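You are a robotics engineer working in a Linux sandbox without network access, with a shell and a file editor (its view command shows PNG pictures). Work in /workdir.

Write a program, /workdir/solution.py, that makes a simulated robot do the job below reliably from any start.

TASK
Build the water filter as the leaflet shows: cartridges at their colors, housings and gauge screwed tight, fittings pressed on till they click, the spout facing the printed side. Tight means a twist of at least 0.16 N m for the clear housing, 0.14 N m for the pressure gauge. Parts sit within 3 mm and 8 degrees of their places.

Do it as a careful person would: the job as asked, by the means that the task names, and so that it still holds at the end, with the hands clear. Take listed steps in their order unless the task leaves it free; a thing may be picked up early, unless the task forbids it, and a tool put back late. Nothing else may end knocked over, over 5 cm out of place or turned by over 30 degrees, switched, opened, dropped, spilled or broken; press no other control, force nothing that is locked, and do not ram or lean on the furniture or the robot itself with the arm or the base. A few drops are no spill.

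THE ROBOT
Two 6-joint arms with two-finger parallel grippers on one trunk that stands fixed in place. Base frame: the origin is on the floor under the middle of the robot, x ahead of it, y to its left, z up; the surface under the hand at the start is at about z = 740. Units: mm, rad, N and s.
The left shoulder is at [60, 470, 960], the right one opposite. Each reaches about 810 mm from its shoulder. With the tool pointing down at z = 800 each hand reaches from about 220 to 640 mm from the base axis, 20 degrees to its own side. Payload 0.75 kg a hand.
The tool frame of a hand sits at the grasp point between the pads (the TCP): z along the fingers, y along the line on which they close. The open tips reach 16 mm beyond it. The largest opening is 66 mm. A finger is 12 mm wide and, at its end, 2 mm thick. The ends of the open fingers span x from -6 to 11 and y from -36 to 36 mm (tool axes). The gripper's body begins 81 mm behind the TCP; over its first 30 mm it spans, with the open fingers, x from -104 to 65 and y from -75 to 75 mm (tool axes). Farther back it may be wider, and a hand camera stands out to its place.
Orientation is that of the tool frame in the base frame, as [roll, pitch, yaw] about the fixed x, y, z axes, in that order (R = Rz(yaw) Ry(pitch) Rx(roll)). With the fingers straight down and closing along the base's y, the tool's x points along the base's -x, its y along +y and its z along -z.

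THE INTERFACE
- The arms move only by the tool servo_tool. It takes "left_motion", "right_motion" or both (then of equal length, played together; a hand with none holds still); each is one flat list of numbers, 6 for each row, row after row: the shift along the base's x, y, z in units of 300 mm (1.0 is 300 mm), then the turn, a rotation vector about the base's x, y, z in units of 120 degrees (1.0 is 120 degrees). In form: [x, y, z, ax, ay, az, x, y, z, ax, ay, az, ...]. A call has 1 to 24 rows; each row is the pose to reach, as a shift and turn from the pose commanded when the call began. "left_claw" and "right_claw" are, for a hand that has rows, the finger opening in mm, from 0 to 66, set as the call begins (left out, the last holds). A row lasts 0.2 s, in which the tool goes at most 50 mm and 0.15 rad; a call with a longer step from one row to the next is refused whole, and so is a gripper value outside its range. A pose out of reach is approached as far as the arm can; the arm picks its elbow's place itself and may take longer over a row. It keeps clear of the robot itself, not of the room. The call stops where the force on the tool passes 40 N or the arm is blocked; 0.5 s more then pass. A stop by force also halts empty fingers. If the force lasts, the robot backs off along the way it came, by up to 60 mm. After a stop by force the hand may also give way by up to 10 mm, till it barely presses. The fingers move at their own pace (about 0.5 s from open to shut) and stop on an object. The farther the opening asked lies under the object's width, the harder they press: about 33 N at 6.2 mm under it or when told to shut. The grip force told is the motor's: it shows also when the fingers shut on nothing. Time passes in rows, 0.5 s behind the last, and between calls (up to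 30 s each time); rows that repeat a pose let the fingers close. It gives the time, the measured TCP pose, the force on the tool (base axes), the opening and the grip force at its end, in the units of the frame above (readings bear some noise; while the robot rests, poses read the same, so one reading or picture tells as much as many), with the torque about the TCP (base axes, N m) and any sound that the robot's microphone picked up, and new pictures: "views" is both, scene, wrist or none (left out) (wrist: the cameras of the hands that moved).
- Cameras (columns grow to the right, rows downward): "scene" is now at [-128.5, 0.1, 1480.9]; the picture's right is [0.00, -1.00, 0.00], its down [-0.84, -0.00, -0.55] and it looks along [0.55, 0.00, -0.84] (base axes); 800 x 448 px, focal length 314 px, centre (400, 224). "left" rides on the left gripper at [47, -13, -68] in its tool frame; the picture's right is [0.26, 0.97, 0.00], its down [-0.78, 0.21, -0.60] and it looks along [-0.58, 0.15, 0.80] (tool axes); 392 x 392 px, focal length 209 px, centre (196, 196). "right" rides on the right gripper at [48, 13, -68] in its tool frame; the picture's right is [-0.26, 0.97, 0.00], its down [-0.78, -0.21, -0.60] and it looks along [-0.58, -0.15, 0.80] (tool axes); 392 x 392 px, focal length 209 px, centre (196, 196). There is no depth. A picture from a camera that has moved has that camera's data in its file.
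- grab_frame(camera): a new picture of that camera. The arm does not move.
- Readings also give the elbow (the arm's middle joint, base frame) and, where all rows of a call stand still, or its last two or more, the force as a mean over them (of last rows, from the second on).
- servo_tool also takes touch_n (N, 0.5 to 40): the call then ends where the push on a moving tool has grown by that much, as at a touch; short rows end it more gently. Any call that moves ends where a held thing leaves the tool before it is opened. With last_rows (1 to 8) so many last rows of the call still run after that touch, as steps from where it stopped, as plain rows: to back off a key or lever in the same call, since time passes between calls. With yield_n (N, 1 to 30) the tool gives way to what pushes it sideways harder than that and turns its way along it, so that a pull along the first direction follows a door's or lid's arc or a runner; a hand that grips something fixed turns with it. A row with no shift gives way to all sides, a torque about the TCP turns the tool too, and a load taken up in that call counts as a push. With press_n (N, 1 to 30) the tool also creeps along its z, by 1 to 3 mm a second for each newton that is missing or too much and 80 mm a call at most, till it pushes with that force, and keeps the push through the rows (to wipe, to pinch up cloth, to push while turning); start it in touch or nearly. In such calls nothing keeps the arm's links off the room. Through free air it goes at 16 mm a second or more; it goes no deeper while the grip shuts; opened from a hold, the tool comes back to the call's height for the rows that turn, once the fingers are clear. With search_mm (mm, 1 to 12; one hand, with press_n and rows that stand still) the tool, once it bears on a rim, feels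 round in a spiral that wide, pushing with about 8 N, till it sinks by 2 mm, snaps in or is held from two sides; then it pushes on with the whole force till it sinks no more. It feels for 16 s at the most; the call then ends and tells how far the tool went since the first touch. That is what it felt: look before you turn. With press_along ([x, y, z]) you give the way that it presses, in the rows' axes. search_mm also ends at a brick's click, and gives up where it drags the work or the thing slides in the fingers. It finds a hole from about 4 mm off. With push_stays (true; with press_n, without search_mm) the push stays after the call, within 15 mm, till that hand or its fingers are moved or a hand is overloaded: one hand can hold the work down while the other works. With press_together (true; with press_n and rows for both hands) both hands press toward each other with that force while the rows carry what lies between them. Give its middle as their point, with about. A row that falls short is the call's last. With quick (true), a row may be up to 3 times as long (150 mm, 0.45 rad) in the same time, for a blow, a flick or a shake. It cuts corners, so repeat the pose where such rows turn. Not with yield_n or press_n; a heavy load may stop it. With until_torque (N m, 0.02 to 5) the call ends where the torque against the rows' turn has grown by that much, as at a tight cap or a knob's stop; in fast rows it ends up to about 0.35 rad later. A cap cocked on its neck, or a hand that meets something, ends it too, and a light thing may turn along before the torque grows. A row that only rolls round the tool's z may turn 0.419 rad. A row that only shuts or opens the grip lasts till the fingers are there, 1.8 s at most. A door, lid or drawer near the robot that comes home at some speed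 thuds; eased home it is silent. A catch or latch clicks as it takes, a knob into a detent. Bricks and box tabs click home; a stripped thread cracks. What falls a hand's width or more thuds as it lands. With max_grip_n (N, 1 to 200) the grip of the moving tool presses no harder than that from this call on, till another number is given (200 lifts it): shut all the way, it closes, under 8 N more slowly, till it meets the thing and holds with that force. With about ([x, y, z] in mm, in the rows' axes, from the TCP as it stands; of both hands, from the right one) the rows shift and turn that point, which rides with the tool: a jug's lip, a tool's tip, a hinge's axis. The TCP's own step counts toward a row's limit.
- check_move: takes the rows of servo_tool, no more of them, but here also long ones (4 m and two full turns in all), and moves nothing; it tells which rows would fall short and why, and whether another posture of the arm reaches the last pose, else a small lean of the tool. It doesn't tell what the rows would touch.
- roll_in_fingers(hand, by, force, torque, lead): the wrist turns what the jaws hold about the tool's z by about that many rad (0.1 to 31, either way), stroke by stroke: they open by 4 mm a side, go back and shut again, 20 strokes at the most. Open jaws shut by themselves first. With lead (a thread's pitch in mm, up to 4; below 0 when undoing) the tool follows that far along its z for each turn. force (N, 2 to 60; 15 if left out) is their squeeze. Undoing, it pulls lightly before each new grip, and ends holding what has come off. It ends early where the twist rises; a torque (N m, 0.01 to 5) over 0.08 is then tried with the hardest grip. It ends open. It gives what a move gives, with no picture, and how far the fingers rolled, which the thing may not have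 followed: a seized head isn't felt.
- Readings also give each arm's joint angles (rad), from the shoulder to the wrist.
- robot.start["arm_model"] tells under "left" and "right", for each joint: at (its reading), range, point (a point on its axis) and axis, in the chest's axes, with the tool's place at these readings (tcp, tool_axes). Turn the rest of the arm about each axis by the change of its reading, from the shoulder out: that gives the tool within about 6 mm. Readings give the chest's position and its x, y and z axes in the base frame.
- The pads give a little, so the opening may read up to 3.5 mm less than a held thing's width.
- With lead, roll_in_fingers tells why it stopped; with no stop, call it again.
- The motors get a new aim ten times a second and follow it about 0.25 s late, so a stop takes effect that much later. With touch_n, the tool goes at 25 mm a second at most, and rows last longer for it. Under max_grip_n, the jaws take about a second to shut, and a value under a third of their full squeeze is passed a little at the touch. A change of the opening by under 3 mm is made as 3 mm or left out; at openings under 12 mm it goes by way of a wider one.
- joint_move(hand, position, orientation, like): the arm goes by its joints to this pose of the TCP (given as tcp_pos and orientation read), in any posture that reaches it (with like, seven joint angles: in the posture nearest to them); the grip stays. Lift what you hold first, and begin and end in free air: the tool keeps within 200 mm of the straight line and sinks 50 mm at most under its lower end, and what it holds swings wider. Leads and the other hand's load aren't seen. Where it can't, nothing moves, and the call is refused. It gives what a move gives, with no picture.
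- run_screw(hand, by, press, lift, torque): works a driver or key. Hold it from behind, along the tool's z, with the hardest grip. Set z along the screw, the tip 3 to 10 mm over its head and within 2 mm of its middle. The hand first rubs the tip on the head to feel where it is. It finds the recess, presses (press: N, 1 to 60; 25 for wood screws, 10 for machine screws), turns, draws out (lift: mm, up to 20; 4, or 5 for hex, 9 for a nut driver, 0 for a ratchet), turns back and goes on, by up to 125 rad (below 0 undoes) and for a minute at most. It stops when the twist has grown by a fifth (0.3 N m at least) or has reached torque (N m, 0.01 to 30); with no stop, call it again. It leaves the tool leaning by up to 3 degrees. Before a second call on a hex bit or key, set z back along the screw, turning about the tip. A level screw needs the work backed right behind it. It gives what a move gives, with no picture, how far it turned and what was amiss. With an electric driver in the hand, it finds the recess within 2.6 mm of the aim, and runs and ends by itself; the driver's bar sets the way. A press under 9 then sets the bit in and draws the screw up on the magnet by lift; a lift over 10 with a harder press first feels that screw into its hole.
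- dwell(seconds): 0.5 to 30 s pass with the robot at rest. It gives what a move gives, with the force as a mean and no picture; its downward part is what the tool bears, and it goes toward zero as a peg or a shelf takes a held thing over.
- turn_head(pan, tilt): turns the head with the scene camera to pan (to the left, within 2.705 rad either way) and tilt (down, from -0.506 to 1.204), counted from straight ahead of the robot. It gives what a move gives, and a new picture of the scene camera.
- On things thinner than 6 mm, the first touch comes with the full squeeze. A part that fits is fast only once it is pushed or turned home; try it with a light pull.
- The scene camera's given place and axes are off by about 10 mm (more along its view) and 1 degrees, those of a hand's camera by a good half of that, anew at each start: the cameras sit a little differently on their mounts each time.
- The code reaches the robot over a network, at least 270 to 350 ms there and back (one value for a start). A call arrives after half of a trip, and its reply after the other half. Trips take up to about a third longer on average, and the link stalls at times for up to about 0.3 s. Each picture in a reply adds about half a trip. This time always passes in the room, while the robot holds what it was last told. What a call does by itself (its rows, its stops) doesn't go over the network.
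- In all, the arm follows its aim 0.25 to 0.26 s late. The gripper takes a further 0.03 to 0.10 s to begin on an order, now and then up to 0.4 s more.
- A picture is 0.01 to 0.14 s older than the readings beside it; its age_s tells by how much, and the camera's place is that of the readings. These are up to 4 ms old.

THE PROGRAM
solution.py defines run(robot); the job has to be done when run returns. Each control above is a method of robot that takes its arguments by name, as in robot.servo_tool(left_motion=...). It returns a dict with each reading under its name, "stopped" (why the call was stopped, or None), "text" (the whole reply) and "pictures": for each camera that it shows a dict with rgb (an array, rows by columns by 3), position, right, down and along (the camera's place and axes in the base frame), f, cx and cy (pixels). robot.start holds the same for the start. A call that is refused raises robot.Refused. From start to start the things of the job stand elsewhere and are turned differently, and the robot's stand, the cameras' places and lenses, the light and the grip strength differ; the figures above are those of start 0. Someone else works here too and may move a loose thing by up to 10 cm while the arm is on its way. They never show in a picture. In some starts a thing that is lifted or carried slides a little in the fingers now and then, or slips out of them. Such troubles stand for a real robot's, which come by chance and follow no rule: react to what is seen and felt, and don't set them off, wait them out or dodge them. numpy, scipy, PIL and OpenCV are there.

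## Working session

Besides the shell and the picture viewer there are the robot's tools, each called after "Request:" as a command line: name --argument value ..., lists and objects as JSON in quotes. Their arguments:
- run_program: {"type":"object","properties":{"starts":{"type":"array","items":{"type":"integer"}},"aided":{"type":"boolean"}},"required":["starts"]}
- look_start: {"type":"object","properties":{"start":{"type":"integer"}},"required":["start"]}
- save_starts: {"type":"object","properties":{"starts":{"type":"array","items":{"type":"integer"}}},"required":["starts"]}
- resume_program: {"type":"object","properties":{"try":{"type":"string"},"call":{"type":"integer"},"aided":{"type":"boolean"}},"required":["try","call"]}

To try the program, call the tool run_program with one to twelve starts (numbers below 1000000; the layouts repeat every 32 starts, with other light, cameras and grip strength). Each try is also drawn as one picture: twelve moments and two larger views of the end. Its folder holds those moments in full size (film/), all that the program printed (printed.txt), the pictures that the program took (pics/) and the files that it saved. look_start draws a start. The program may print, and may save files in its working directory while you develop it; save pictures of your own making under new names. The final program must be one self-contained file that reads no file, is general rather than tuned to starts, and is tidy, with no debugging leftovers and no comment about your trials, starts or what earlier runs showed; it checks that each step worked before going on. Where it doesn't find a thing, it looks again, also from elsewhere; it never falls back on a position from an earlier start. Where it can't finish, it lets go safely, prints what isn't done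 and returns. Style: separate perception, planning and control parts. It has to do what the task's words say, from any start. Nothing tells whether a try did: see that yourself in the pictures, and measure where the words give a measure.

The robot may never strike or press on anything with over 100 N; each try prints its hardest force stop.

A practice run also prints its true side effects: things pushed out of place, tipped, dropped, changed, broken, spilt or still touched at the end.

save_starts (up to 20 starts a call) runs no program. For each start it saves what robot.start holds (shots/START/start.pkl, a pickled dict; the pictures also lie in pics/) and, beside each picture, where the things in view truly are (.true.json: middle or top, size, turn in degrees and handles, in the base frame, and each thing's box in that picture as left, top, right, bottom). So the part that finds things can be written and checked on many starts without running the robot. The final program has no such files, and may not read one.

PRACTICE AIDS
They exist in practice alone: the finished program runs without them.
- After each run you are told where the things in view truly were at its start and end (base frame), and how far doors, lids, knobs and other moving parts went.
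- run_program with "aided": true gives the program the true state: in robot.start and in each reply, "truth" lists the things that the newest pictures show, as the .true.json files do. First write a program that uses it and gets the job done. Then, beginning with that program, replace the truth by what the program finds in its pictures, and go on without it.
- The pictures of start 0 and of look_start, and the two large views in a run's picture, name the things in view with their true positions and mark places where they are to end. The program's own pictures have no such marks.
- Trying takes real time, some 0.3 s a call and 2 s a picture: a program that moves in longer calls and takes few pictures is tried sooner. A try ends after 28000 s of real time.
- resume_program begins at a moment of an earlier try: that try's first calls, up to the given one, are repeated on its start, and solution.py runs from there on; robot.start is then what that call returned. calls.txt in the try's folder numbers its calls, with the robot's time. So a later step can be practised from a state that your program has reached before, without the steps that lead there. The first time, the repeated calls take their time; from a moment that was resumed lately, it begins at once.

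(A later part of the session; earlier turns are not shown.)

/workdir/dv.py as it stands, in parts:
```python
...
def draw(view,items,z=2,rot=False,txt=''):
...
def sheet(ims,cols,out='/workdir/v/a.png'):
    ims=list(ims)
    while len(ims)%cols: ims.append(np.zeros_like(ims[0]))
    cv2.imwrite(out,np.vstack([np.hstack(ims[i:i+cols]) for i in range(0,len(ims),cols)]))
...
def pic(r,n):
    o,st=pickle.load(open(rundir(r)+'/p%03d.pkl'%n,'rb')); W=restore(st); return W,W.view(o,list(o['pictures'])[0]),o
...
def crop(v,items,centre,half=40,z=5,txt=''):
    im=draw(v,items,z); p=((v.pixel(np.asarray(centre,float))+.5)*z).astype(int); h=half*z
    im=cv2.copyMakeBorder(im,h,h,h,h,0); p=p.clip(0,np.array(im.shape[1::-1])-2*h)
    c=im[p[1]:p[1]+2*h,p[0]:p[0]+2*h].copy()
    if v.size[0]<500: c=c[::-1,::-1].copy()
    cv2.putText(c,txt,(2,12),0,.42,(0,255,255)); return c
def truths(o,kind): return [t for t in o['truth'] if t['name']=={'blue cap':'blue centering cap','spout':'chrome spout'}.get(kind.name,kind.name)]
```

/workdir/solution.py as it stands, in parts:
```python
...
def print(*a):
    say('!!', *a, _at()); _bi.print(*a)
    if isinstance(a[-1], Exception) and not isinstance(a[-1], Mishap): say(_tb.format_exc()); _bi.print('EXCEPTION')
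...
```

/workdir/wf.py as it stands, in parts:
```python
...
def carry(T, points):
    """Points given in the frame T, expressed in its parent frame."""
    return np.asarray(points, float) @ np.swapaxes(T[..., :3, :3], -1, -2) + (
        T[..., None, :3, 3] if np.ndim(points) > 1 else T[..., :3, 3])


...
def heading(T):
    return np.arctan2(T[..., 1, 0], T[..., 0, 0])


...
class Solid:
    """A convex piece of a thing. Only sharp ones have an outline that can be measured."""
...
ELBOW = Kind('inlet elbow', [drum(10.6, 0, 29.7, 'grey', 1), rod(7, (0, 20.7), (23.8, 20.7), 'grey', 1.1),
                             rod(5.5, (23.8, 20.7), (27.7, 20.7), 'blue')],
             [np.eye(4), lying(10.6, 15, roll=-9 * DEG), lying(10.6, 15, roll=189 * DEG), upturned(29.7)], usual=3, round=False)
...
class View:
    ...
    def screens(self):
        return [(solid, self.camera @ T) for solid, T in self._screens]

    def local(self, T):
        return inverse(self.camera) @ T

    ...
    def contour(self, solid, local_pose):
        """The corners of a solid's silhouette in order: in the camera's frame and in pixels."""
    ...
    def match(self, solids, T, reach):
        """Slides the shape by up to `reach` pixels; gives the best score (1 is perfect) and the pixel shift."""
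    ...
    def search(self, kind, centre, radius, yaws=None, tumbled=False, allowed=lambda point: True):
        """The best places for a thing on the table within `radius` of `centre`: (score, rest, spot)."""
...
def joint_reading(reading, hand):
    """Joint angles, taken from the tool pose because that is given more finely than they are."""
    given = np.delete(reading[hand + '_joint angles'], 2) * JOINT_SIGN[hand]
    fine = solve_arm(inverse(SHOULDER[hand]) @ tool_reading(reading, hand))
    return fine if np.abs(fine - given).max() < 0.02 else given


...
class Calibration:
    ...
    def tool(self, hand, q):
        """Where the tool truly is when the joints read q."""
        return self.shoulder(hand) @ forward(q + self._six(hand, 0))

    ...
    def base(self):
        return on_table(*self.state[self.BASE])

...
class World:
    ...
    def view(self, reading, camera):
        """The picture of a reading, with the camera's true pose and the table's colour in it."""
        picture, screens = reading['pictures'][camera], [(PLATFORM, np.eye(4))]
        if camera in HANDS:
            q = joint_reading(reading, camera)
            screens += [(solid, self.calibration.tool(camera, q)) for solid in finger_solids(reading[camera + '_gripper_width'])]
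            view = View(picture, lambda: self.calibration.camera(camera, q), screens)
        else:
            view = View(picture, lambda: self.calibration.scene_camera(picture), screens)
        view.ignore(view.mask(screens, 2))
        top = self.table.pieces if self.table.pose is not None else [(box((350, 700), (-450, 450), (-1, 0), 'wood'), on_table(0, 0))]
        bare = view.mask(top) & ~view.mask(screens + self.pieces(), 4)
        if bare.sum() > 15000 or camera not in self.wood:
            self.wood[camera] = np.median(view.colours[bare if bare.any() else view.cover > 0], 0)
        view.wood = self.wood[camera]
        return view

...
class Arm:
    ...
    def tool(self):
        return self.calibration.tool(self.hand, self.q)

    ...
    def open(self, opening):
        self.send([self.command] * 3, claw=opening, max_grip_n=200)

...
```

```bash
cd /workdir && cat t81.py; grep -h -B12 -A2 'STEP red port cap' runs/047_start73/t.txt | head -5 >/dev/null; for r in runs/04[4567]_*; do echo -n "$r: "; grep -E '(held|measure) p[0-9]+ inlet elbow' $r/t.txt | tail -4 | sed -E 's/.*(held|measure) (p[0-9]+) inlet elbow (ok )?share ([0-9.]+) (n[0-9]+) \[([^]]*)\].*Tyaw (-?[0-9]+).*/\1 \2 \4 \5 T\7 |/' | tr '\n' ' '; echo; done; cat dbg_tail.py 2>/dev/null | grep -n -i tyaw
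```

```text
import glob,re,sys
for d in sorted(sum((glob.glob('runs/%s_*'%r) for r in sys.argv[1:]),[])):
    L=open(d+'/t.txt').read().split('\n'); I=[i for i,l in enumerate(L) if l.startswith('STEP spout part')]
    if not I: continue
    out=[];kind=''
    for l in L[I[0]:]:
        if 'measure p' in l and 'spout ok' in l:
            y=l.split(']')[0].split()[-1]; t=l.split('Tyaw')[-1].strip() if 'Tyaw' in l else '?'; out.append('%s(%s)'%(y,t))
        if 'gripped' in l: kind='G'
        if 'enter left' in l: kind='F'
        if 'STOP' in l: out.append('STOP')
        if l.startswith('    press'): out.append('%s%s[%s,%s]'%(kind,'+' if 'True' in l else '-',l.split()[3],l.split()[5]))
    print(d[5:],' '.join(out))
runs/044_start33:     held p25 inlet elbow FAIL  
runs/044_start35:     held p27 inlet elbow FAIL  
runs/044_start37: 
runs/044_start38: 
runs/044_start40: 
runs/044_start44: 
runs/044_start47: 
runs/044_start48: 
runs/044_start50: 
runs/044_start51: 
runs/045_start68: held p41 0.77 n82 T-51 | held p45 0.93 n42 T-1 | held p46 0.85 n44 T-1 | measure p47 0.79 n63 T-1 | 
runs/045_start71: held p43 0.87 n33 T1 | held p44 0.93 n39 T0 | held p45 0.69 n29 T0 | measure p46 0.78 n64 T0 | 
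runs/045_start73: held p43 0.72 n81 T103 | held p47 1.00 n40 T1 | held p48 0.83 n38 T1 | measure p49 0.72 n59 T2 | 
runs/045_start74:     held p29 inlet elbow FAIL  held p33 0.81 n96 T0 | held p34 0.79 n92 T0 | measure p35 0.88 n81 T-1 | 
runs/045_start78: held p37 0.73 n80 T-61 | held p41 0.98 n83 T-1 | held p42 0.86 n83 T-1 | measure p43 0.76 n64 T-1 | 
runs/045_start81: held p127 0.75 n79 T134 | held p157 0.96 n86 T0 | held p158 0.87 n83 T0 | measure p159 0.79 n69 T0 | 
runs/045_start83:     held p37 inlet elbow FAIL  held p41 0.86 n87 T0 | held p42 0.86 n89 T0 | measure p43 0.84 n75 T0 | 
runs/045_start84: held p49 0.94 n90 T39 | held p53 0.87 n75 T1 | held p54 0.84 n75 T0 | measure p55 0.91 n75 T0 | 
runs/045_start85:     held p28 inlet elbow FAIL  held p32 0.93 n95 T0 | held p33 0.86 n92 T0 | measure p34 0.83 n76 T1 | 
runs/045_start87: held p53 0.73 n79 T110 | held p57 0.91 n52 T0 | held p58 0.67 n43 T-1 | measure p59 0.86 n63 T-1 | 
runs/045_start91: held p39 0.86 n49 T-1 | held p40 0.62 n40 T-1 | measure p41 0.85 n60 T-1 | measure p43 0.82 n55 T-1 | 
runs/045_start92: held p33 0.90 n66 T0 | held p34 0.90 n64 T0 | held p35 0.89 n75 T-1 | measure p36 0.94 n81 T-1 | 
runs/046_start33:     held p25 inlet elbow FAIL  
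runs/046_start35:     held p27 inlet elbow FAIL  
runs/046_start37: 
runs/046_start38: 
runs/046_start47: 
runs/046_start48: 
runs/046_start71: 
runs/046_start74: 
runs/046_start78: 
runs/046_start84: 
runs/046_start87: 
runs/046_start91: 
runs/047_start66: held p49 0.76 n68 T0 | held p50 0.72 n68 T0 | measure p51 0.71 n51 T0 | measure p53 0.90 n66 T0 | 
runs/047_start73: held p43 0.62 n73 T108 | held p47 1.00 n41 T9 | held p48 0.73 n24 T9 | measure p49 0.79 n64 T8 | 
runs/047_start81: held p44 0.77 n95 T16 | held p48 0.98 n109 T0 | held p49 0.91 n101 T0 | measure p50 0.79 n75 T1 | 
runs/047_start86: held p41 0.66 n88 T-36 | held p45 0.89 n73 T1 | held p46 0.91 n84 T1 | measure p47 0.95 n83 T1 | 
runs/047_start88: held p33 0.71 n84 T129 | held p37 0.77 n40 T0 | held p38 0.75 n42 T0 | measure p39 0.82 n65 T0 | 
runs/047_start89: held p39 0.64 n72 T-141 | held p43 0.96 n93 T0 | held p44 0.96 n99 T-1 | measure p45 0.97 n84 T0 | 
runs/047_start90: held p39 0.75 n101 T110 |     held p44 inlet elbow FAIL      held p45 inlet elbow FAIL  measure p46 0.69 n63 T0 | 
runs/047_start91: held p47 0.85 n81 T-89 | held p51 0.95 n79 T1 | held p52 0.89 n74 T1 | measure p53 0.78 n60 T1 | 
runs/047_start92: held p29 0.75 n89 T-110 | held p33 0.88 n67 T0 | held p34 0.95 n80 T-1 | measure p35 0.90 n76 T-1 | 
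runs/047_start93:     held p32 inlet elbow FAIL  held p36 0.97 n64 T-1 | held p37 0.96 n85 T-1 | measure p38 0.90 n72 T-1 | 
runs/047_start94:     held p42 inlet elbow FAIL  held p46 0.93 n80 T0 | held p47 0.93 n80 T1 | measure p48 0.95 n75 T1 | 
runs/047_start95: held p35 0.97 n94 T0 | held p36 0.96 n89 T0 | held p37 0.94 n96 T0 | measure p38 0.96 n103 T0 | 
```

```bash
cd /workdir && cat build.py; ls; cat dv.py
```

```text
import glob,sys
src=''.join(open(f).read() for f in sorted(glob.glob('/workdir/src/*.py')))
open('/workdir/wf.py','w').write(src)
if 'final' in sys.argv: open('/workdir/solution.py','w').write(src)
if 'dbg' in sys.argv: open('/workdir/solution.py','w').write(src+open('/workdir/dbg.txt').read()+''.join(open(f).read() for f in sys.argv[2:]))
__pycache__
adj.py
ba.py
ba2.py
basep.pkl
build.py
cal.pkl
cal2.pkl
cals.pkl
ctl.py
dbg.txt
dev.py
dv.py
e1.py
e2.py
e3.py
e4.py
e5.py
e6.py
ed.py
fake.py
fing.py
fit.py
fric.py
fric2.py
held_cases.pkl
hs.py
kin.py
kin2.py
lay.py
layouts.pkl
lib0.py
lint.py
mont.py
overviews.pkl
parts_ba.py
pics
runs
shots
sim.py
simA.txt
simB.txt
simB2.txt
simsum.py
solution.py
sp.py
sq.py
src
src_045
start0
t1.py
t10.py
t100.py
t101.py
t102.py
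t103.py
t11.py
t12.py
t13.py
t14.py
t15.py
t16.py
t17.py
t18.py
t19.py
t2.py
t20.py
t21.py
t22.py
t23.py
t24.py
t25.py
t26.py
t27.py
t28.py
t29.py
t3.py
t30.py
t31.py
t32.py
t33.py
t34.py
t35.py
t36.py
t37.py
t38.py
t39.py
t4.py
t40.py
t41.py
t42.py
t43.py
t44.py
t45.py
t46.py
t47.py
t48.py
t49.py
t5.py
t50.py
t51.py
t52.py
t52off.txt
t53.py
t54.py
t6.py
t60.py
t61.pkl
t61.py
t62.py
t63.py
t64.py
t65.py
t66.py
t67.py
t68.py
t69.py
t7.py
t70.py
t71.py
t72.py
t73.py
t74.py
t75.py
t76.py
t77.py
t78.py
t79.py
t8.py
t80.py
t81.py
t82.py
t83.py
t84.py
t85.py
t86.py
t87.py
t88.py
t89.py
t9.py
t90.py
t91.py
t92.py
t93.py
t94.py
t95.py
t96.py
t97.py
t98.py
t99.py
tab.py
v
wf.py
x_drop.py
x_exp.py
x_gap.py
x_only.py
x_press.py
x_sp.py
import os,pickle,glob,time,sys
os.system('python3 /workdir/build.py')
from wf import *
np.set_printoptions(precision=2,suppress=True,linewidth=170)
def data(s): return pickle.load(open(glob.glob(f'/workdir/runs/02[34]_start{s}/log.pkl')[0],'rb'))
def campose(p): return frame(np.array([p['right'],p['down'],p['along']]).T,p['position'])
def tr(L,name): return [t for t in L[2]['o']['truth'] if t['name']==name]
def draw(view,items,z=2,rot=False,txt=''):
    "items: (solids,T,others)"
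    im=cv2.resize(view.image[:,:,::-1].clip(0,255).astype(np.uint8),None,fx=z,fy=z,interpolation=cv2.INTER_CUBIC)
    for solids,T,oth in items:
        P,px,n,st=view.outline(solids,T,oth)
        if not len(P): continue
        d,c=view.edge_offsets(px,n,st,2.5)
        for p,g in zip(px,(abs(d)<1)&(c>.2)): cv2.circle(im,tuple(int(round(v)) for v in (p+.5)*z-.5),1 if z>1.4 else 0,(0,255,0) if g else (0,0,255),-1)
    if rot: im=im[::-1,::-1].copy()
    cv2.putText(im,txt,(4,14),0,.45,(0,255,255)); return im
def sheet(ims,cols,out='/workdir/v/a.png'):
    ims=list(ims)
    while len(ims)%cols: ims.append(np.zeros_like(ims[0]))
    cv2.imwrite(out,np.vstack([np.hstack(ims[i:i+cols]) for i in range(0,len(ims),cols)]))
def getcal(s):
    cal=Calibration.__new__(Calibration); cal.state,cal.covariance,cal.mounts=pickle.load(open('/workdir/cals.pkl','rb'))[s]; return cal
def sview(cal,L):
    p=L[2]['o']['pictures']['scene']; v=View(p,cal.scene_camera(p))
    v.wood=np.median(v.colours[v.mask([(box((350,700),(-450,450),(739,740),'wood'),np.eye(4))])],0); return v
def restore(st):
    W=World.__new__(World); c=W.calibration=Calibration.__new__(Calibration); c.state,c.covariance,c.mounts=st['cal']
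    W.table=Thing(TABLE,st['table']); W.leaflet=Thing(LEAFLET,st['leaflet']); W.base=Thing(BASE,st['base']); W.refuted=[]; W.wood=st['wood']; W.tumbled=st.get('tumbled',False)
    W.parts=[Thing(k,*p) for k,p in zip(PARTS,st['parts'])]; return W
def rundir(r): return glob.glob('/workdir/runs/%s'%(r if '_' in str(r) else '%03d_*'%int(r)))[0]
def pic(r,n):
    o,st=pickle.load(open(rundir(r)+'/p%03d.pkl'%n,'rb')); W=restore(st); return W,W.view(o,list(o['pictures'])[0]),o
def snap(r,n):
    st,pl,a=pickle.load(open(rundir(r)+'/s%d.pkl'%n,'rb')); W=restore(st); P=leaflet_steps()
    for p,(i,*f) in zip(P,pl): p.part,p.fixed,p.seen=None if i is None else W.parts[i],bool(f[0] and p.fixing),f[-1]
    return W,P
def park(h): return PARKED[h]

def wrapped(angle): return (angle + np.pi) % (2 * np.pi) - np.pi
def crop(v,items,centre,half=40,z=5,txt=''):
    im=draw(v,items,z); p=((v.pixel(np.asarray(centre,float))+.5)*z).astype(int); h=half*z
    im=cv2.copyMakeBorder(im,h,h,h,h,0); p=p.clip(0,np.array(im.shape[1::-1])-2*h)
    c=im[p[1]:p[1]+2*h,p[0]:p[0]+2*h].copy()
    if v.size[0]<500: c=c[::-1,::-1].copy()
    cv2.putText(c,txt,(2,12),0,.42,(0,255,255)); return c
def truths(o,kind): return [t for t in o['truth'] if t['name']=={'blue cap':'blue centering cap','spout':'chrome spout'}.get(kind.name,kind.name)]
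```

```bash
cd /workdir && cat > t104.py <<'E'
from dv import *
ims=[]
for n in (43,45,46,47,48,49):
    W,v,o=pic('047_start73',n)
    W2,_,_=pic('047_start73',n+1)
    e=[t for t in W2.parts if t.kind is ELBOW][0]
    tr=truths(o,ELBOW); b=[t for t in o['truth'] if 'base' in t['name'] or 'manifold' in t['name']]
    print(n,[ (t.get('turn'),t.get('middle')) for t in tr],[(t['name'],t.get('turn')) for t in b], np.degrees(heading(e.pose)), np.degrees(heading(W2.base.pose)))
    e1=[t for t in W.parts if t.kind is ELBOW][0]
    P=e1.pose if n!=45 else e.pose
    ims.append(crop(v,[(ELBOW.solids,P,v.screens)],carry(P,ELBOW.middle),50,4,'p%d'%n))
sheet(ims,3)
E
python3 t104.py
```

```text
43 [(None, None)] [('filter base', None)] 20.059111060090544 91.64636068139562
45 [(None, None)] [('filter base', None)] 23.007719055996173 91.6423705529521
46 [(None, None)] [('filter base', None)] -88.22189169064099 91.6423705529521
47 [(None, None)] [('filter base', None)] -88.44519922752883 91.61944315624596
48 [(None, None)] [('filter base', None)] -88.30589437328786 91.69410562671216
49 [(None, None)] [('filter base', None)] -81.34047374619158 91.68410693719785
```

View /workdir/v/a.png

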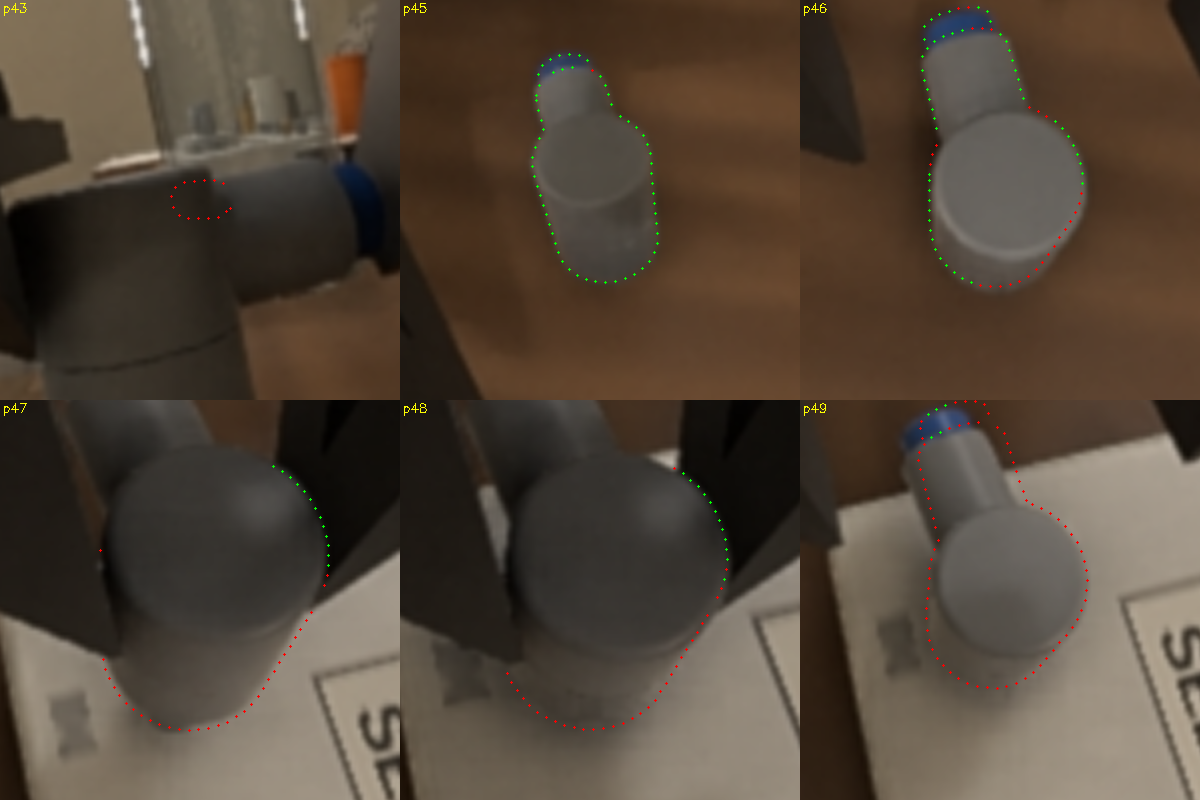

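```bash
cd /workdir && cat src/20_view.py | sed -n 1,260p
```

```text
# ====================================================================================== perception

# Each material's colour next to that of the table: mean and deviation of (log brightness, red - blue, green excess).
MATERIALS = {
    'wood': ((-0.05, 0.0, 0.0), (0.25, 0.07, 0.025)),
    'white': ((0.70, -0.44, 0.01), (0.22, 0.08, 0.03)),
    'grey': ((0.20, -0.52, 0.0), (0.28, 0.08, 0.03)),
    'black': ((-0.72, -0.34, 0.0), (0.30, 0.12, 0.04)),
    'blue': ((-0.05, -1.35, -0.04), (0.25, 0.25, 0.06)),
    'red': ((-0.35, 0.55, -0.40), (0.35, 0.18, 0.09)),
    'green': ((-0.25, -0.73, 0.48), (0.33, 0.17, 0.11)),
    'orange': ((0.10, 0.78, 0.06), (0.35, 0.16, 0.06)),
    'brass': ((-0.15, 0.50, 0.22), (0.40, 0.25, 0.08)),
    'gleam': ((0.30, -0.32, 0.02), (0.35, 0.12, 0.03)),
    'mirror': ((0.25, -0.30, 0.02), (0.40, 0.13, 0.03)),
    'clear': ((0.20, -0.36, 0.01), (0.20, 0.09, 0.03)),
}
GLARING = ('white', 'gleam', 'mirror')
COLOUR_AXES = np.array([[1 / 3, 1, -0.5], [1 / 3, 0, 1], [1 / 3, -1, -0.5]], np.float32)
EDGE_WEIGHTS = np.array([0.7, 0.8, 0.9], np.float32)
NEAR_PLANE = 10.0


def colour_of(rgb):
    return np.log(np.asarray(rgb, np.float32) + 12) @ COLOUR_AXES


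@dataclass
class Fit:
    """A pose found from an outline, its covariance (own axes), and how much of the outline was really there."""
    pose: np.ndarray
    covariance: np.ndarray
    share: float
    points: int


class View:
    """One picture. `locate` gives its camera's pose; `screens` are (solid, pose) pairs of the robot that may show."""

    def __init__(self, picture, locate, screens):
        self.image = cv2.GaussianBlur(np.asarray(picture['rgb'], np.float32), (0, 0), 0.6)
        self.size = np.array(self.image.shape[1::-1])
        self.focal, self.centre = picture['f'], np.array([picture['cx'], picture['cy']]) - 0.5
        self.locate, self.camera = locate, locate()
        self._screens = [(solid, self.local(T)) for solid, T in screens]
        self.wood = None
        self.cover, self.known = np.ones(self.image.shape[:2], np.float32), {}
        self._likeness = {}

    @property
    def screens(self):
        return [(solid, self.camera @ T) for solid, T in self._screens]

    def local(self, T):
        return inverse(self.camera) @ T

    def project(self, local_points):
        return local_points[..., :2] / np.maximum(local_points[..., 2:], 1e-6) * self.focal + self.centre

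    def pixel(self, points):
        return self.project(carry(inverse(self.camera), points))

    def rays(self, pixels):
        return np.concatenate([(pixels - self.centre) / self.focal, np.ones(pixels.shape[:-1] + (1,))], -1)

    def on_plane(self, pixels, z):
        rays = self.rays(np.asarray(pixels, float)) @ self.camera[:3, :3].T
        return self.camera[:3, 3] + rays * ((z - self.camera[2, 3]) / np.minimum(rays[..., 2:], -1e-3))

    def contains(self, pixels, border=0):
        return ((pixels >= border) & (pixels <= self.size - 1 - border)).all(-1)

    def contour(self, solid, local_pose):
        """The corners of a solid's silhouette in order: in the camera's frame and in pixels."""
        points = carry(local_pose, solid.vertices)
        front = points[:, 2] >= NEAR_PLANE
        if not front.any():
            return None
        if not front.all():
            a, b = points[front][:, None], points[~front][None]
            cuts = a + (b - a) * (a[..., 2:] - NEAR_PLANE) / (a[..., 2:] - b[..., 2:])
            points = np.vstack([points[front], cuts.reshape(-1, 3)])
        pixels = self.project(points)
        order = cv2.convexHull(pixels.astype(np.float32), returnPoints=False)[:, 0]
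        return points[order], pixels[order]

    def sample(self, image, points):
        """The values that an image of this view has where these points show."""
        return image[tuple(np.moveaxis(np.rint(self.pixel(points)).clip(0, self.size - 1).astype(int), -1, 0)[::-1])]

    # ---- regions: which pixels look like a material, and where a shape matches them

    def paint(self, canvas, solid, local_pose, value, shrink=1, corner=(0, 0)):
        contour = self.contour(solid, local_pose)
        if contour is not None:
            pixels = (contour[1] + 0.5) / shrink - 0.5 - corner
            cv2.fillConvexPoly(canvas, (pixels.clip(-3e4, 3e4) * 16).round().astype(np.int32), value, shift=4)

    def mask(self, pieces, margin=0):
        canvas = np.zeros(self.cover.shape, np.uint8)
        for solid, T in pieces:
            self.paint(canvas, solid, self.local(T), 1)
        return cv2.dilate(canvas, np.ones((2 * margin + 1,) * 2, np.uint8)) > 0

    def ignore(self, mask):
        self.restore(self.cover * ~mask, self.known)

    def discount(self, pieces):
        """Where these pieces show, their own materials are no news."""
        self.restore(self.cover, {material: self.mask([piece for piece in pieces if piece[0].material == material], 2)
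                                  for material in MATERIALS})

    def restore(self, cover, known=None):
        self.cover, self.known = cover, known or {}
        self._likeness = {key: value for key, value in self._likeness.items() if key[1] is None}

    @cached_property
    def colours(self):
        return colour_of(self.image)

    def density(self, material):
        mean, deviation = np.array(MATERIALS[material], np.float32)
        off = (self.colours - self.wood - mean) / deviation
        if material in GLARING:
            off[..., 0] = np.minimum(off[..., 0], 0.5)
        return (1 + (off ** 2).sum(-1) / 12) ** -7.5

    def likeness(self, material, shrink=None):
        """How surely each pixel shows the material; when shrunk, ignored pixels count as nothing."""
        key = material, shrink
        if key not in self._likeness:
            if key == ('any', None):
                self._likeness[key] = np.ones_like(self.cover)
            elif shrink is None:
                own = self.density(material)
                self._likeness[key] = own / (own + (material != 'wood') * self.density('wood') + 0.02)
            else:
                news = np.where(self.known.get(material, False), 0, self.likeness(material) * self.cover)
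                self._likeness[key] = cv2.resize(news, None, fx=1 / shrink, fy=1 / shrink, interpolation=cv2.INTER_AREA)
        return self._likeness[key]

    def match(self, solids, T, reach):
        """Slides the shape by up to `reach` pixels; gives the best score (1 is perfect) and the pixel shift."""
        local = self.local(T)
        corners = carry(local, np.vstack([solid.vertices for solid in solids]))
        pixels = self.project(corners).clip(-60, self.size + 60)
        extent = np.ptp(pixels, axis=0)
        if corners[:, 2].min() < NEAR_PLANE or extent.min() < 1:
            return -1.0, np.zeros(2)
        shrink = 2 ** int(np.clip(np.log2(np.sqrt(extent.prod()) / 28), 0, 3))
        corner = np.floor(pixels.min(0) / shrink).astype(int) - 4
        width, height = (extent / shrink).astype(int) + 10
        materials = sorted({solid.material for solid in solids})
        labels = np.zeros((2 * height, 2 * width), np.uint8)
        centres = carry(T, np.array([solid.vertices.mean(0) for solid in solids]))
        for k in np.lexsort((-length(centres - self.camera[:3, 3]), np.round(centres[:, 2] / 3))):
            self.paint(labels, solids[k], local, materials.index(solids[k].material) + 1, shrink / 2, 2 * corner)
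        steps = int(reach / shrink) + 1
        window = (int(width + 2 * steps), int(height + 2 * steps))
        shift = np.array([[1, 0, steps - corner[0]], [0, 1, steps - corner[1]]], float)

        def correlate(image, template):
            small = cv2.resize(4 * template.astype(np.float32), (width, height), interpolation=cv2.INTER_AREA)
            return cv2.matchTemplate(cv2.warpAffine(image, shift, window, flags=cv2.INTER_NEAREST), small, cv2.TM_CCORR)

        scores, whole = 0.0, np.zeros(labels.shape)
        for k, material in enumerate(materials, 1):
            inside = (labels == k).astype(np.uint8)
            if material != 'mask' and inside.any():
                around = cv2.dilate(inside, np.ones((11, 11), np.uint8)) * (labels == 0)
                weight = np.sqrt(inside.sum())
                scores += correlate(self.likeness(material, shrink),
                                    inside / weight - around * weight / max(around.sum(), 5 * weight))
                whole += inside / weight
        if not whole.any():
            return -1.0, np.zeros(2)
        scores /= 0.2 * whole.sum() + 0.8 * np.maximum(correlate(self.likeness('any', shrink), whole), 0.4 * whole.sum())
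        _, best, _, place = cv2.minMaxLoc(scores)
        return best, (np.array(place) - steps) * shrink

    def slide(self, kind, rest, spot, reach):
        """Best match of a thing resting near `spot`: its score and its spot."""
        score, shift = self.match(kind.look(rest), spot @ kind.rests[rest], reach)
        middle = carry(spot @ kind.rests[rest], kind.middle)
        return score, pose(*(self.on_plane(self.pixel(middle) + shift, middle[2]) - middle)) @ spot

    def search(self, kind, centre, radius, yaws=None, tumbled=False, allowed=lambda point: True):
        """The best places for a thing on the table within `radius` of `centre`: (score, rest, spot)."""
        gap = 0.17 * length(self.camera[:3, 3] - (*centre, TABLE_Z))
        steps = np.arange(-round(radius / gap), round(radius / gap) + 1) * gap
        points = np.array([(centre[0] + dx, centre[1] + dy, TABLE_Z) for dx, dy in product(steps, steps)
                           if np.hypot(dx, dy) <= radius + gap / 2])
        evidence = cv2.dilate(sum(cv2.blur(self.likeness(material, 1), (3, 3)) for material in
                                  {solid.material for solid in kind.solids} - {'mask'}), np.ones((65, 65), np.uint8))
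        found = []
        for point, pixel in zip(points, self.pixel(points)):
            if self.contains(pixel, -25) and evidence[tuple(pixel.clip(0, self.size - 1).astype(int)[::-1])] > 0.4:
                reach = self.focal * min(radius, 0.6 * gap) / length(self.camera[:3, 3] - point)
                for rest in range(len(kind.rests) if tumbled else kind.usual):
                    for yaw in kind.yaws(kind.rests[rest]) if yaws is None else yaws:
                        found.append((*self.slide(kind, rest, on_table(*point[:2], yaw), reach), rest))
        found.sort(key=lambda item: -item[0])
        best = []
        for _, spot, rest in found:
            crowd = sum(length(spot[:2, 3] - other[:2, 3]) < 20 for _, _, other in best)
            if crowd < 4 and len(best) < 24 and length(spot[:2, 3] - centre) < radius + 15 and allowed(spot[:3, 3]):
                score, spot = self.slide(kind, rest, spot, 3)
                best.append((score, rest, spot))
        return sorted(best, key=lambda item: -item[0])

    # ---- edges: the exact pose of a shape from its outline

    def first_hits(self, pieces, pixels):
        """For each pixel the index of the nearest of the pieces (solid, local pose), or -1."""
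        rays = self.rays(pixels)
        depth, index = np.full(len(rays), np.inf), np.full(len(rays), -1)
        for k, (solid, T) in enumerate(pieces):
            points = carry(T, solid.vertices)
            flat = points[:, :2] / np.maximum(points[:, 2:], 1e-3)
            near = np.flatnonzero(((rays[:, :2] >= flat.min(0)) & (rays[:, :2] <= flat.max(0))).all(1))
            if len(near):
                normals = solid.planes[:, :3] @ T[:3, :3].T
                slope = rays[near] @ normals.T + 1e-12
                crossing = (normals @ T[:3, 3] - solid.planes[:, 3]) / slope
                entry = np.where(slope < 0, crossing, 0).max(1)
                hit = (entry < np.where(slope > 0, crossing, np.inf).min(1)) & (entry < depth[near])
                depth[near[hit]], index[near[hit]] = entry[hit], k
        return index

    @staticmethod
    def is_opaque(solid, local_pose):
        """A clear tube mirrors when it is seen at a grazing angle."""
        if solid.material != 'clear':
            return True
        sight, axis = carry(local_pose, solid.vertices.mean(0)), local_pose[:3, :3] @ solid.axis
        return abs(sight @ axis) > 0.8 * length(sight)

    def outline(self, solids, T, others):
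        """Visible outline points: in the thing's frame, in pixels, their normals and the colour step across them.

        At the edge of a mirror the step is not known beforehand (NaN).
        """
        local = self.local(T)
        pieces = [(solid, local) for solid in solids if self.is_opaque(solid, local)]
        samples = [(np.zeros(0, int), np.zeros((0, 3)), np.zeros((0, 2)), np.zeros((0, 2)))]
        for k, (solid, _) in enumerate(pieces):
            contour = self.contour(solid, local) if solid.sharp else None
            if contour is None:
                continue
            corners, pixels = contour
            sides = np.roll(pixels, -1, 0) - pixels
            lengths = length(sides) + 1e-9
            ends = np.cumsum(lengths)
            along = np.arange(1.2, ends[-1], 2.5)
            i = np.searchsorted(ends, along)
            share = (1 - (ends[i] - along) / lengths[i])[:, None]
            a, b = corners[i], np.roll(corners, -1, 0)[i]
            points = ((1 - share) * a / a[:, 2:] + share * b / b[:, 2:]) / ((1 - share) / a[:, 2:] + share / b[:, 2:])
```

```bash
cd /workdir && cat > t105.py <<'E'
from dv import *
ims=[]
for r,n in (('047_start73',47),('047_start88',37),('047_start90',44),('045_start68',45),('045_start71',43),('047_start95',35)):
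    W,v,o=pic(r,n)
    W2,_,_=pic(r,n+1)
    e1=[t for t in W.parts if t.kind is ELBOW][0]
    im=draw(v,[(ELBOW.solids,e1.pose,v.screens)],1.2,True,r)
    ims.append(im)
sheet(ims,3)
E
python3 t105.py
```

```text
(no output)
```

View /workdir/v/a.png

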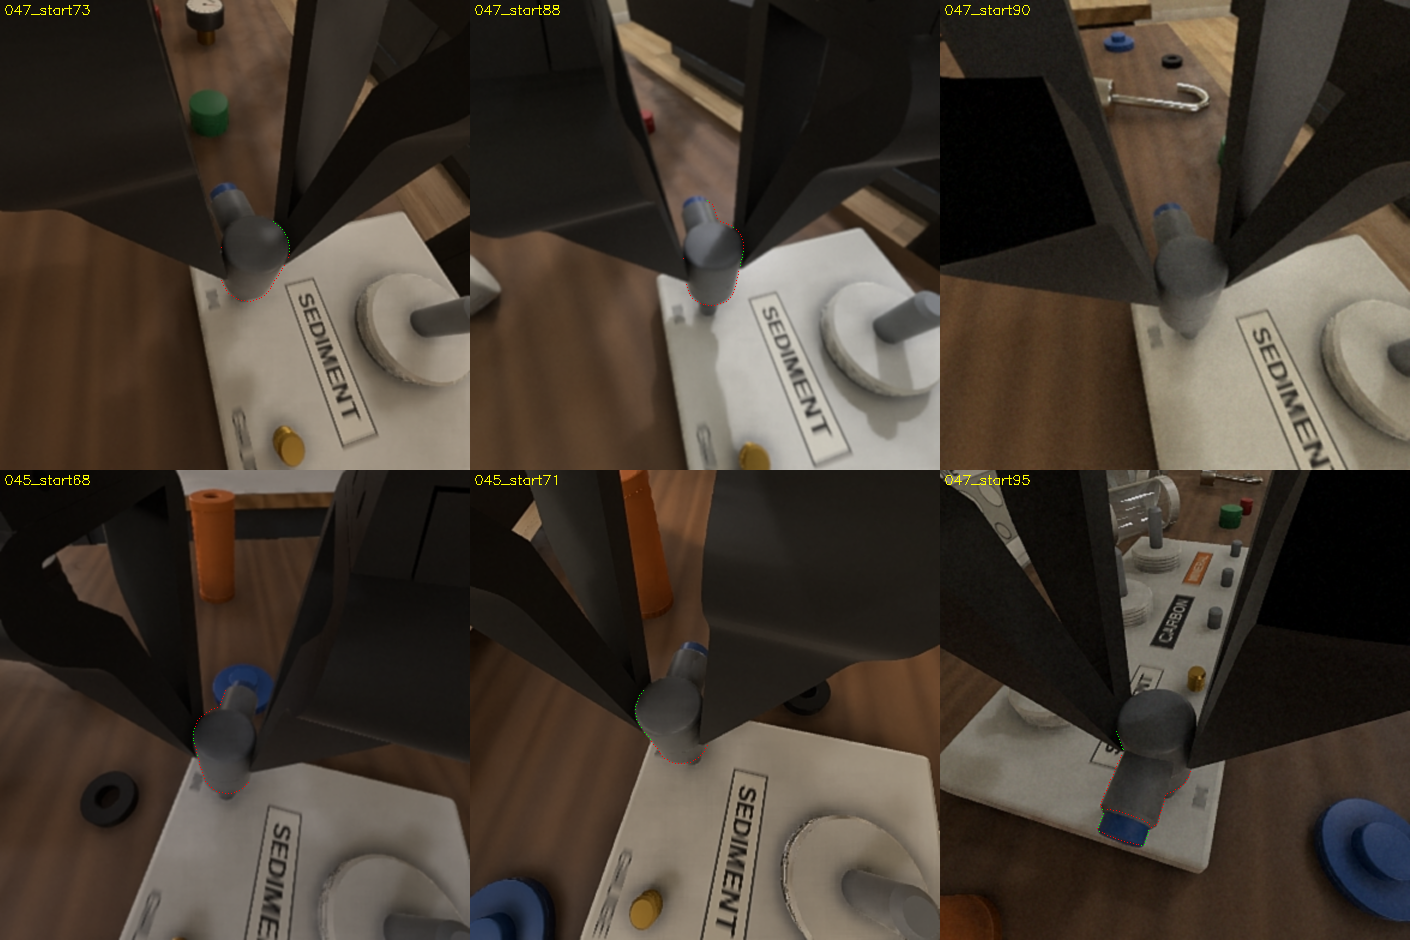

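```bash
cd /workdir && grep -n -A28 'def finger_solids' src/*.py; sed -n 260,400p src/20_view.py
```

```text
src/10_models.py:117:def finger_solids(opening):
src/10_models.py-118-    """The ends of both fingers in the tool frame, and masks for their upper parts."""
src/10_models.py-119-    tip = [(8.5, 0, 16.4), (-1.3, 0, 16.4), (8.5, 1.8, 16.4), (-1.3, 2, 16.4), (13, 2, -8), (-9.3, 2.2, -8),
src/10_models.py-120-           (13, 11, -8), (-9.3, 11, -8), (18.7, 4, -32), (-18.3, 4.6, -32), (18.7, 22, -32), (-18.3, 19, -32)]
src/10_models.py-121-    root = [(x, y, z) for xs, ys, z in (((-20, 22), (1, 22), -24), ((-32, 34), (1, 32), -44), ((-30, 32), (1, 34), -62))
src/10_models.py-122-            for x in xs for y in ys]
src/10_models.py-123-    return [Solid((np.array(corners) + (0, opening / 2, 0)) * (1, side, 1), material, material != 'mask')
src/10_models.py-124-            for corners, material in ((tip, 'black'), (root, 'mask')) for side in (-1, 1)]
src/10_models.py-125-
src/10_models.py-126-
src/10_models.py-127-HAND_BODY = [box((-36, 30), (-78, 78), (-110, -70), 'mask'), box((-114, -36), (-24, 24), (-150, -92), 'mask'),
src/10_models.py-128-             drum(15, -27, 27, 'mask', sides=12).moved(pose(50, 0, -82) @ rot_x(np.pi / 2)),
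src/10_models.py-129-             drum(38, -245, -110, 'mask', sides=8)]
src/10_models.py-130-TCP = np.zeros(3)
src/10_models.py-131-PAD = np.array([3.6, 0, 11.0])
src/10_models.py-132-FINGERTIP = np.array([3.6, 0, 16.4])
src/10_models.py-133-
src/10_models.py-134-PLATE_TOP, BOSS_TOP, POST_TOP, PORT_TOP = 26.0, 40.0, 70.0, 39.0
src/10_models.py-135-POSTS = [(x, 28.0) for x in (-88.0, 0.0, 88.0)]
src/10_models.py-136-PORTS = [(x, -44.0) for x in (-124.0, -62.0, 0.0, 62.0, 124.0)]
src/10_models.py-137-
src/10_models.py-138-
src/10_models.py-139-def base_solids():
src/10_models.py-140-    plate = [(0, 0, PLATE_TOP - 11.5) + np.multiply(signs, (148, 66, 9.5) + 2 * axis)
src/10_models.py-141-             for signs in product((-1, 1), repeat=3) for axis in np.eye(3)]
src/10_models.py-142-    return ([Solid(np.array(plate), 'white')]
src/10_models.py-143-            + [box((x - 34, x + 34), (-22, -6), (PLATE_TOP, PLATE_TOP + 0.1), colour)
src/10_models.py-144-               for x, colour in ((0, 'black'), (88, 'orange'))]
src/10_models.py-145-            + [drum(23, PLATE_TOP, BOSS_TOP, 'white', 0, *post) for post in POSTS]
            points = ((1 - share) * a / a[:, 2:] + share * b / b[:, 2:]) / ((1 - share) / a[:, 2:] + share / b[:, 2:])
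            sample = (np.full(len(i), k), points, pixels[i] + share * sides[i], sides[i, ::-1] * (1, -1) / lengths[i, None])
            samples.append([column[self.contains(sample[2], 4)] for column in sample])
        owner, points, pixels, normals = map(np.concatenate, zip(*samples))
        pieces += [(solid, self.local(place)) for solid, place in others if self.is_opaque(solid, self.local(place))]
        hits = self.first_hits(pieces, np.vstack([pixels + normals * step for step in (-2, -0.7, 0.7, 3)])).reshape(4, -1)
        names = np.array([solid.material for solid, _ in pieces] + ['white' if solids[0].material == 'wood' else 'wood'])
        names = np.where(names == 'clear', 'mirror', names)
        colours = np.array([MATERIALS.get(name, MATERIALS['wood'])[0] for name in names]) * EDGE_WEIGHTS
        step = colours[hits[2]] - colours[hits[1]]
        mirror = (names[hits[1]] == 'mirror') & (names[hits[2]] != 'mirror')
        good = ((hits[1] == owner) & ((length(step) > 0.15) | mirror) & (names[hits[::2]] == names[hits[1::2]]).all(0)
                & ((names[hits] != 'mask').all(0) | mirror))
        step[mirror] = np.nan
        return carry(inverse(local), points[good]), pixels[good], normals[good], step[good]

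    def edge_offsets(self, pixels, normals, steps, reach):
        """How far along each normal the expected colour step really lies, and how clear it is."""
        offsets = np.arange(-reach - 2, reach + 2.01, 0.5)
        grid = pixels[:, None] + normals[:, None] * offsets[:, None]
        grids = [(grid + side * (normals[:, ::-1] * (-1, 1))[:, None]).astype(np.float32) for side in (-1, 0, 1)]
        rgb = sum(cv2.remap(self.image, g[..., 0], g[..., 1], cv2.INTER_LINEAR, borderMode=cv2.BORDER_REPLICATE)
                  for g in grids) / 3
        colours = colour_of(rgb) * EDGE_WEIGHTS
        change, offsets = colours[:, 4:] - colours[:, :-4], offsets[2:-2]
        size = np.nan_to_num(length(steps), nan=0.45)[:, None]
        wanted = np.where(np.isnan(steps[:, :1]), length(change), np.einsum('nsc,nc->ns', change, steps / size))
        clarity = (wanted - 0.5 * np.sqrt(np.maximum((change ** 2).sum(2) - wanted ** 2, 0))) / size
        peak = (wanted[:, 1:-1] >= wanted[:, 2:]) & (wanted[:, 1:-1] > wanted[:, :-2])
        merit = peak * clarity[:, 1:-1].clip(0, 0.5) * np.exp(-0.8 * (offsets[1:-1] / reach) ** 2)
        rows, best = np.arange(len(pixels)), merit.argmax(1) + 1
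        around = rgb[rows[:, None], best[:, None] + np.arange(-1, 6)]
        rise = np.diff(np.einsum('nsc,nc->ns', around, around[:, -1] - around[:, 0])).clip(0) ** 2 + 1e-6
        return (offsets[best] + rise @ np.arange(-1.25, 1.3, 0.5) / rise.sum(1),
                ((clarity[rows, best] * (merit[rows, best - 1] > 0) - 0.06) / 0.2).clip(0, 1))

    def evidence(self, solids, T, others, reach):
        """For each outline point: how it shifts across the outline with the pose, where the edge is, and how clear."""
        points, pixels, normals, steps = self.outline(solids, T, others)
        if len(points) < 6:
            return np.zeros((0, 6)), np.zeros(0), np.zeros(0)
        local = self.local(T)
        seen = carry(local, points)
        pull = (self.focal / seen[:, 2:] * np.c_[normals, -(normals * seen[:, :2]).sum(1) / seen[:, 2]]) @ local[:3, :3]
        return np.c_[pull, np.cross(points, pull)], *self.edge_offsets(pixels, normals, steps, reach)

    def fit(self, solids, expected, covariance, others=(), **options):
        return fit_outline([(self, others)], solids, expected, covariance, **options)


def fit_outline(sights, solids, expected, covariance, start=None, reaches=(8, 5, 3, 2.5), tries=1, enough=0.88):
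    """Fits the outline of solids, given their expected pose and its covariance in their own axes.

    `sights` are views, each with the other pieces that may show in it. While too little of the outline is met, the fit
    starts anew from a jittered pose.
    """
    best, dice = None, np.random.default_rng(0)
    start = expected if start is None else start
    jitter = np.linalg.inv(np.linalg.inv(covariance) + np.linalg.inv(spread(6, 4)))
    for attempt in range(tries):
        offset = dice.multivariate_normal(np.zeros(6), jitter) * (attempt > 0)
        fit = converge(sights, solids, expected, covariance, start @ twist(offset), reaches)
        if best is None or fit.share > best.share:
            best = fit
        if best.share >= enough:
            break
    return best


def converge(sights, solids, expected, covariance, T, reaches):
    prior = np.linalg.inv(covariance)
    for reach in reaches:
        J, offsets, clarity = map(np.concatenate, zip(*(view.evidence(solids, T, others, reach) for view, others in sights)))
        if not len(J):
            return Fit(expected, covariance, 0.0, 0)
        error, move = between(expected, T), np.zeros(6)
        for scale in np.geomspace(reach, max(reach / 5, 0.6), 6):
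            weights = clarity / (1 + ((offsets - J @ move) / scale) ** 2) ** 2 / max(scale, 1) ** 2
            information = J.T @ (J * weights[:, None]) + prior
            move = np.linalg.solve(information, J.T @ (weights * offsets) - prior @ error)
        T = T @ twist(move)
    good = (np.abs(offsets - J @ move) < 1) & (clarity > 0.2)
    return Fit(T, np.linalg.inv(information), good.mean(), int(good.sum()))


def match_in_space(views, solids, T, middle, reach):
    """Slides a shape by up to `reach` mm in each view; gives its score and its pose where the lines of sight meet."""
    centre, across, scores = carry(T, middle), [], []
    origins = np.array([view.camera[:3, 3] for view in views])
    for view, origin in zip(views, origins):
        score, shift = view.match(solids, T, view.focal * reach / length(centre - origin))
        ray = view.camera[:3, :3] @ view.rays(view.pixel(centre) + shift)
        across.append(np.eye(3) - np.outer(ray, ray) / (ray @ ray))
        scores.append(score)
    across = np.array(across)
    step = np.linalg.solve(across.sum(0) + 0.002 * np.eye(3), np.einsum('vij,vj->i', across, origins - centre))
    miss = length(np.einsum('vij,vj->vi', across, origins - centre - step)).mean()
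    return np.mean(scores) - miss / 40, pose(*step) @ T
```

```bash
cd /workdir && cat > t106.py <<'E'
from dv import *
ims=[]
for r,n in (('047_start73',47),('047_start88',37),('047_start90',44),('045_start68',45),('045_start71',43),('047_start95',35)):
    W,v,o=pic(r,n)
    e1=[t for t in W.parts if t.kind is ELBOW][0]
    z=1.2
    im=draw(v,[],z,False)
    for k,(s,T) in enumerate(v.screens[1:]):
        c=v.contour(s,v.local(T))
        if c is not None: cv2.polylines(im,[((c[1]+.5)*z-.5).clip(-3e3,3e3).round().astype(np.int32)],True,[(0,255,255),(255,255,0),(255,0,255)][k%3],1)
    for s in ELBOW.solids:
        c=v.contour(s,v.local(e1.pose))
        if c is not None: cv2.polylines(im,[((c[1]+.5)*z-.5).round().astype(np.int32)],True,(0,255,0),1)
    ims.append(im[::-1,::-1].copy())
sheet(ims,3)
E
python3 t106.py
```

```text
(no output)
```

View /workdir/v/a.png

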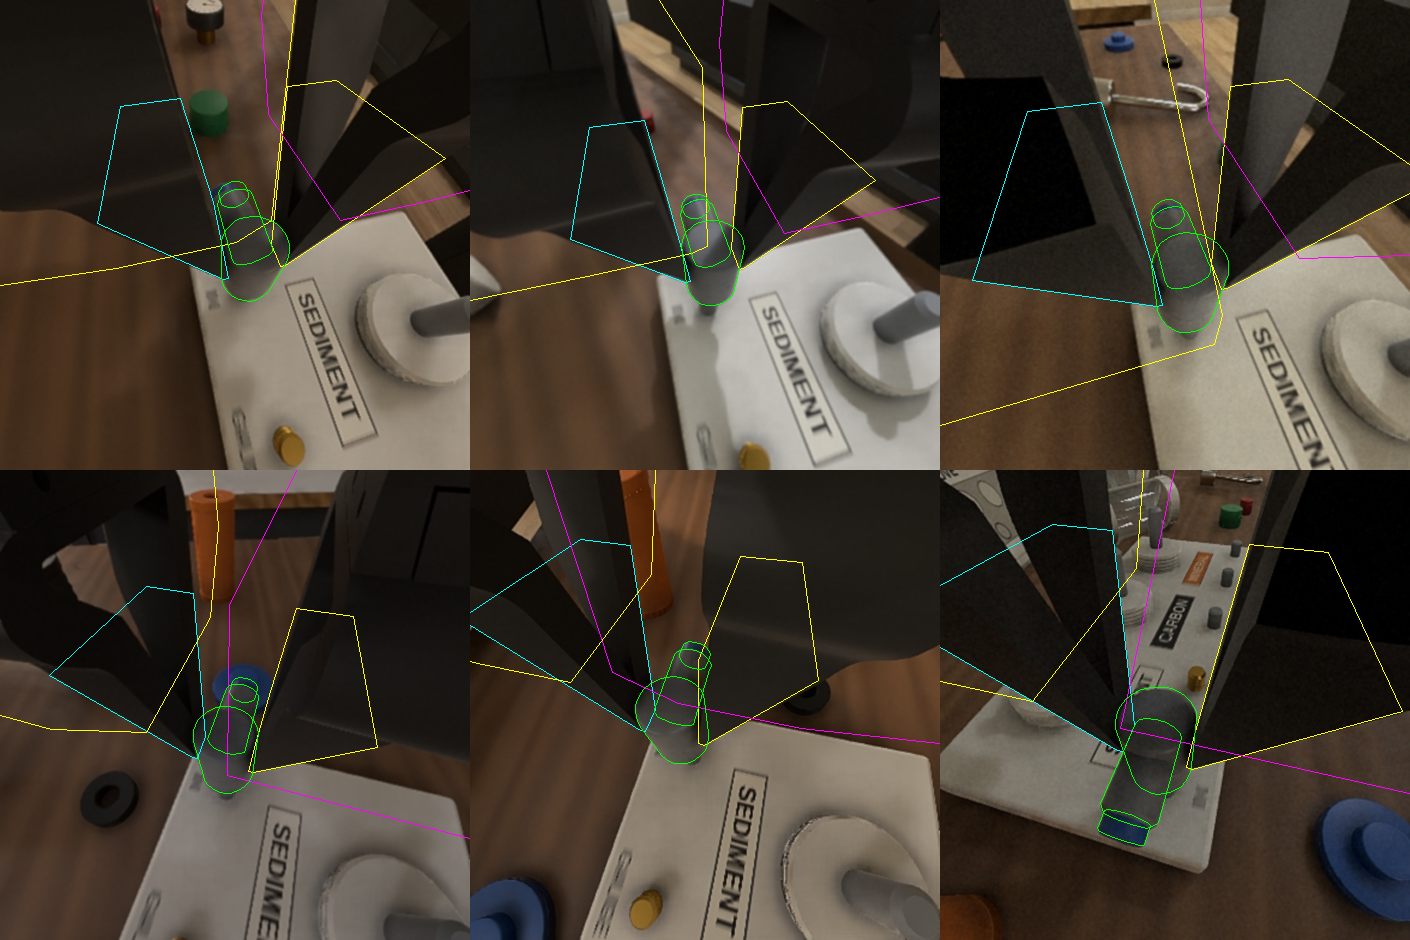

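```bash
cd /workdir && grep -n 'finger_solids' src/*.py; cat > t107.py <<'E'
from dv import *
import re,wf
def fs(opening,Y):
    root = [(x, y, z) for xs, ys, z in (((-20, 22), (Y[0], 22), -24), ((-32, 34), (Y[1], 32), -44), ((-30, 32), (Y[2], 34), -62)) for x in xs for y in ys]
    return [Solid((np.array(root) + (0, opening / 2, 0)) * (1, side, 1), 'mask', False) for side in (-1, 1)]
ims=[]
cases=[]
for r in sorted(glob.glob('runs/047_*')):
    L=[l for l in open(r+'/t.txt') if re.match(r'\s+held p',l)]
    L=[l for l in L if any(k in l for k in sys.argv[1].split(','))]
    cases.append((r[5:],int(re.search(r'p(\d+)',L[int(sys.argv[2])]).group(1))))
for r,n in cases:
    W,v,o=pic(r,n); hand=list(o['pictures'])[0]
    T=W.calibration.tool(hand,joint_reading(o,hand)); w=o[hand+'_gripper_width']
    z=1.0
    im=draw(v,[],z,False); im=(255*(im/255.)**0.6).astype(np.uint8)
    for Y,col in (((1,1,1),(0,0,255)),((3,4.5,5.5),(0,255,0))):
      for s in fs(w,Y):
        c=v.contour(s,v.local(T))
        if c is not None: cv2.polylines(im,[((c[1]+.5)*z-.5).clip(-3e3,3e3).round().astype(np.int32)],True,col,1)
    im=im[::-1,::-1].copy(); cv2.putText(im,'%s w%.0f'%(r,w),(4,14),0,.45,(0,255,255)); ims.append(im)
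sheet(ims,4)
E
python3 t107.py elbow -1
```

```text
src/10_models.py:117:def finger_solids(opening):
src/24_world.py:43:            screens += [(solid, self.calibration.tool(camera, q)) for solid in finger_solids(reading[camera + '_gripper_width'])]
src/24_world.py:127:                calibration.observe(view, finger_solids(series[0][hand + '_gripper_width']),
src/30_space.py:16:    tips, roots = finger_solids(opening)[:2], finger_solids(opening)[2:]
```

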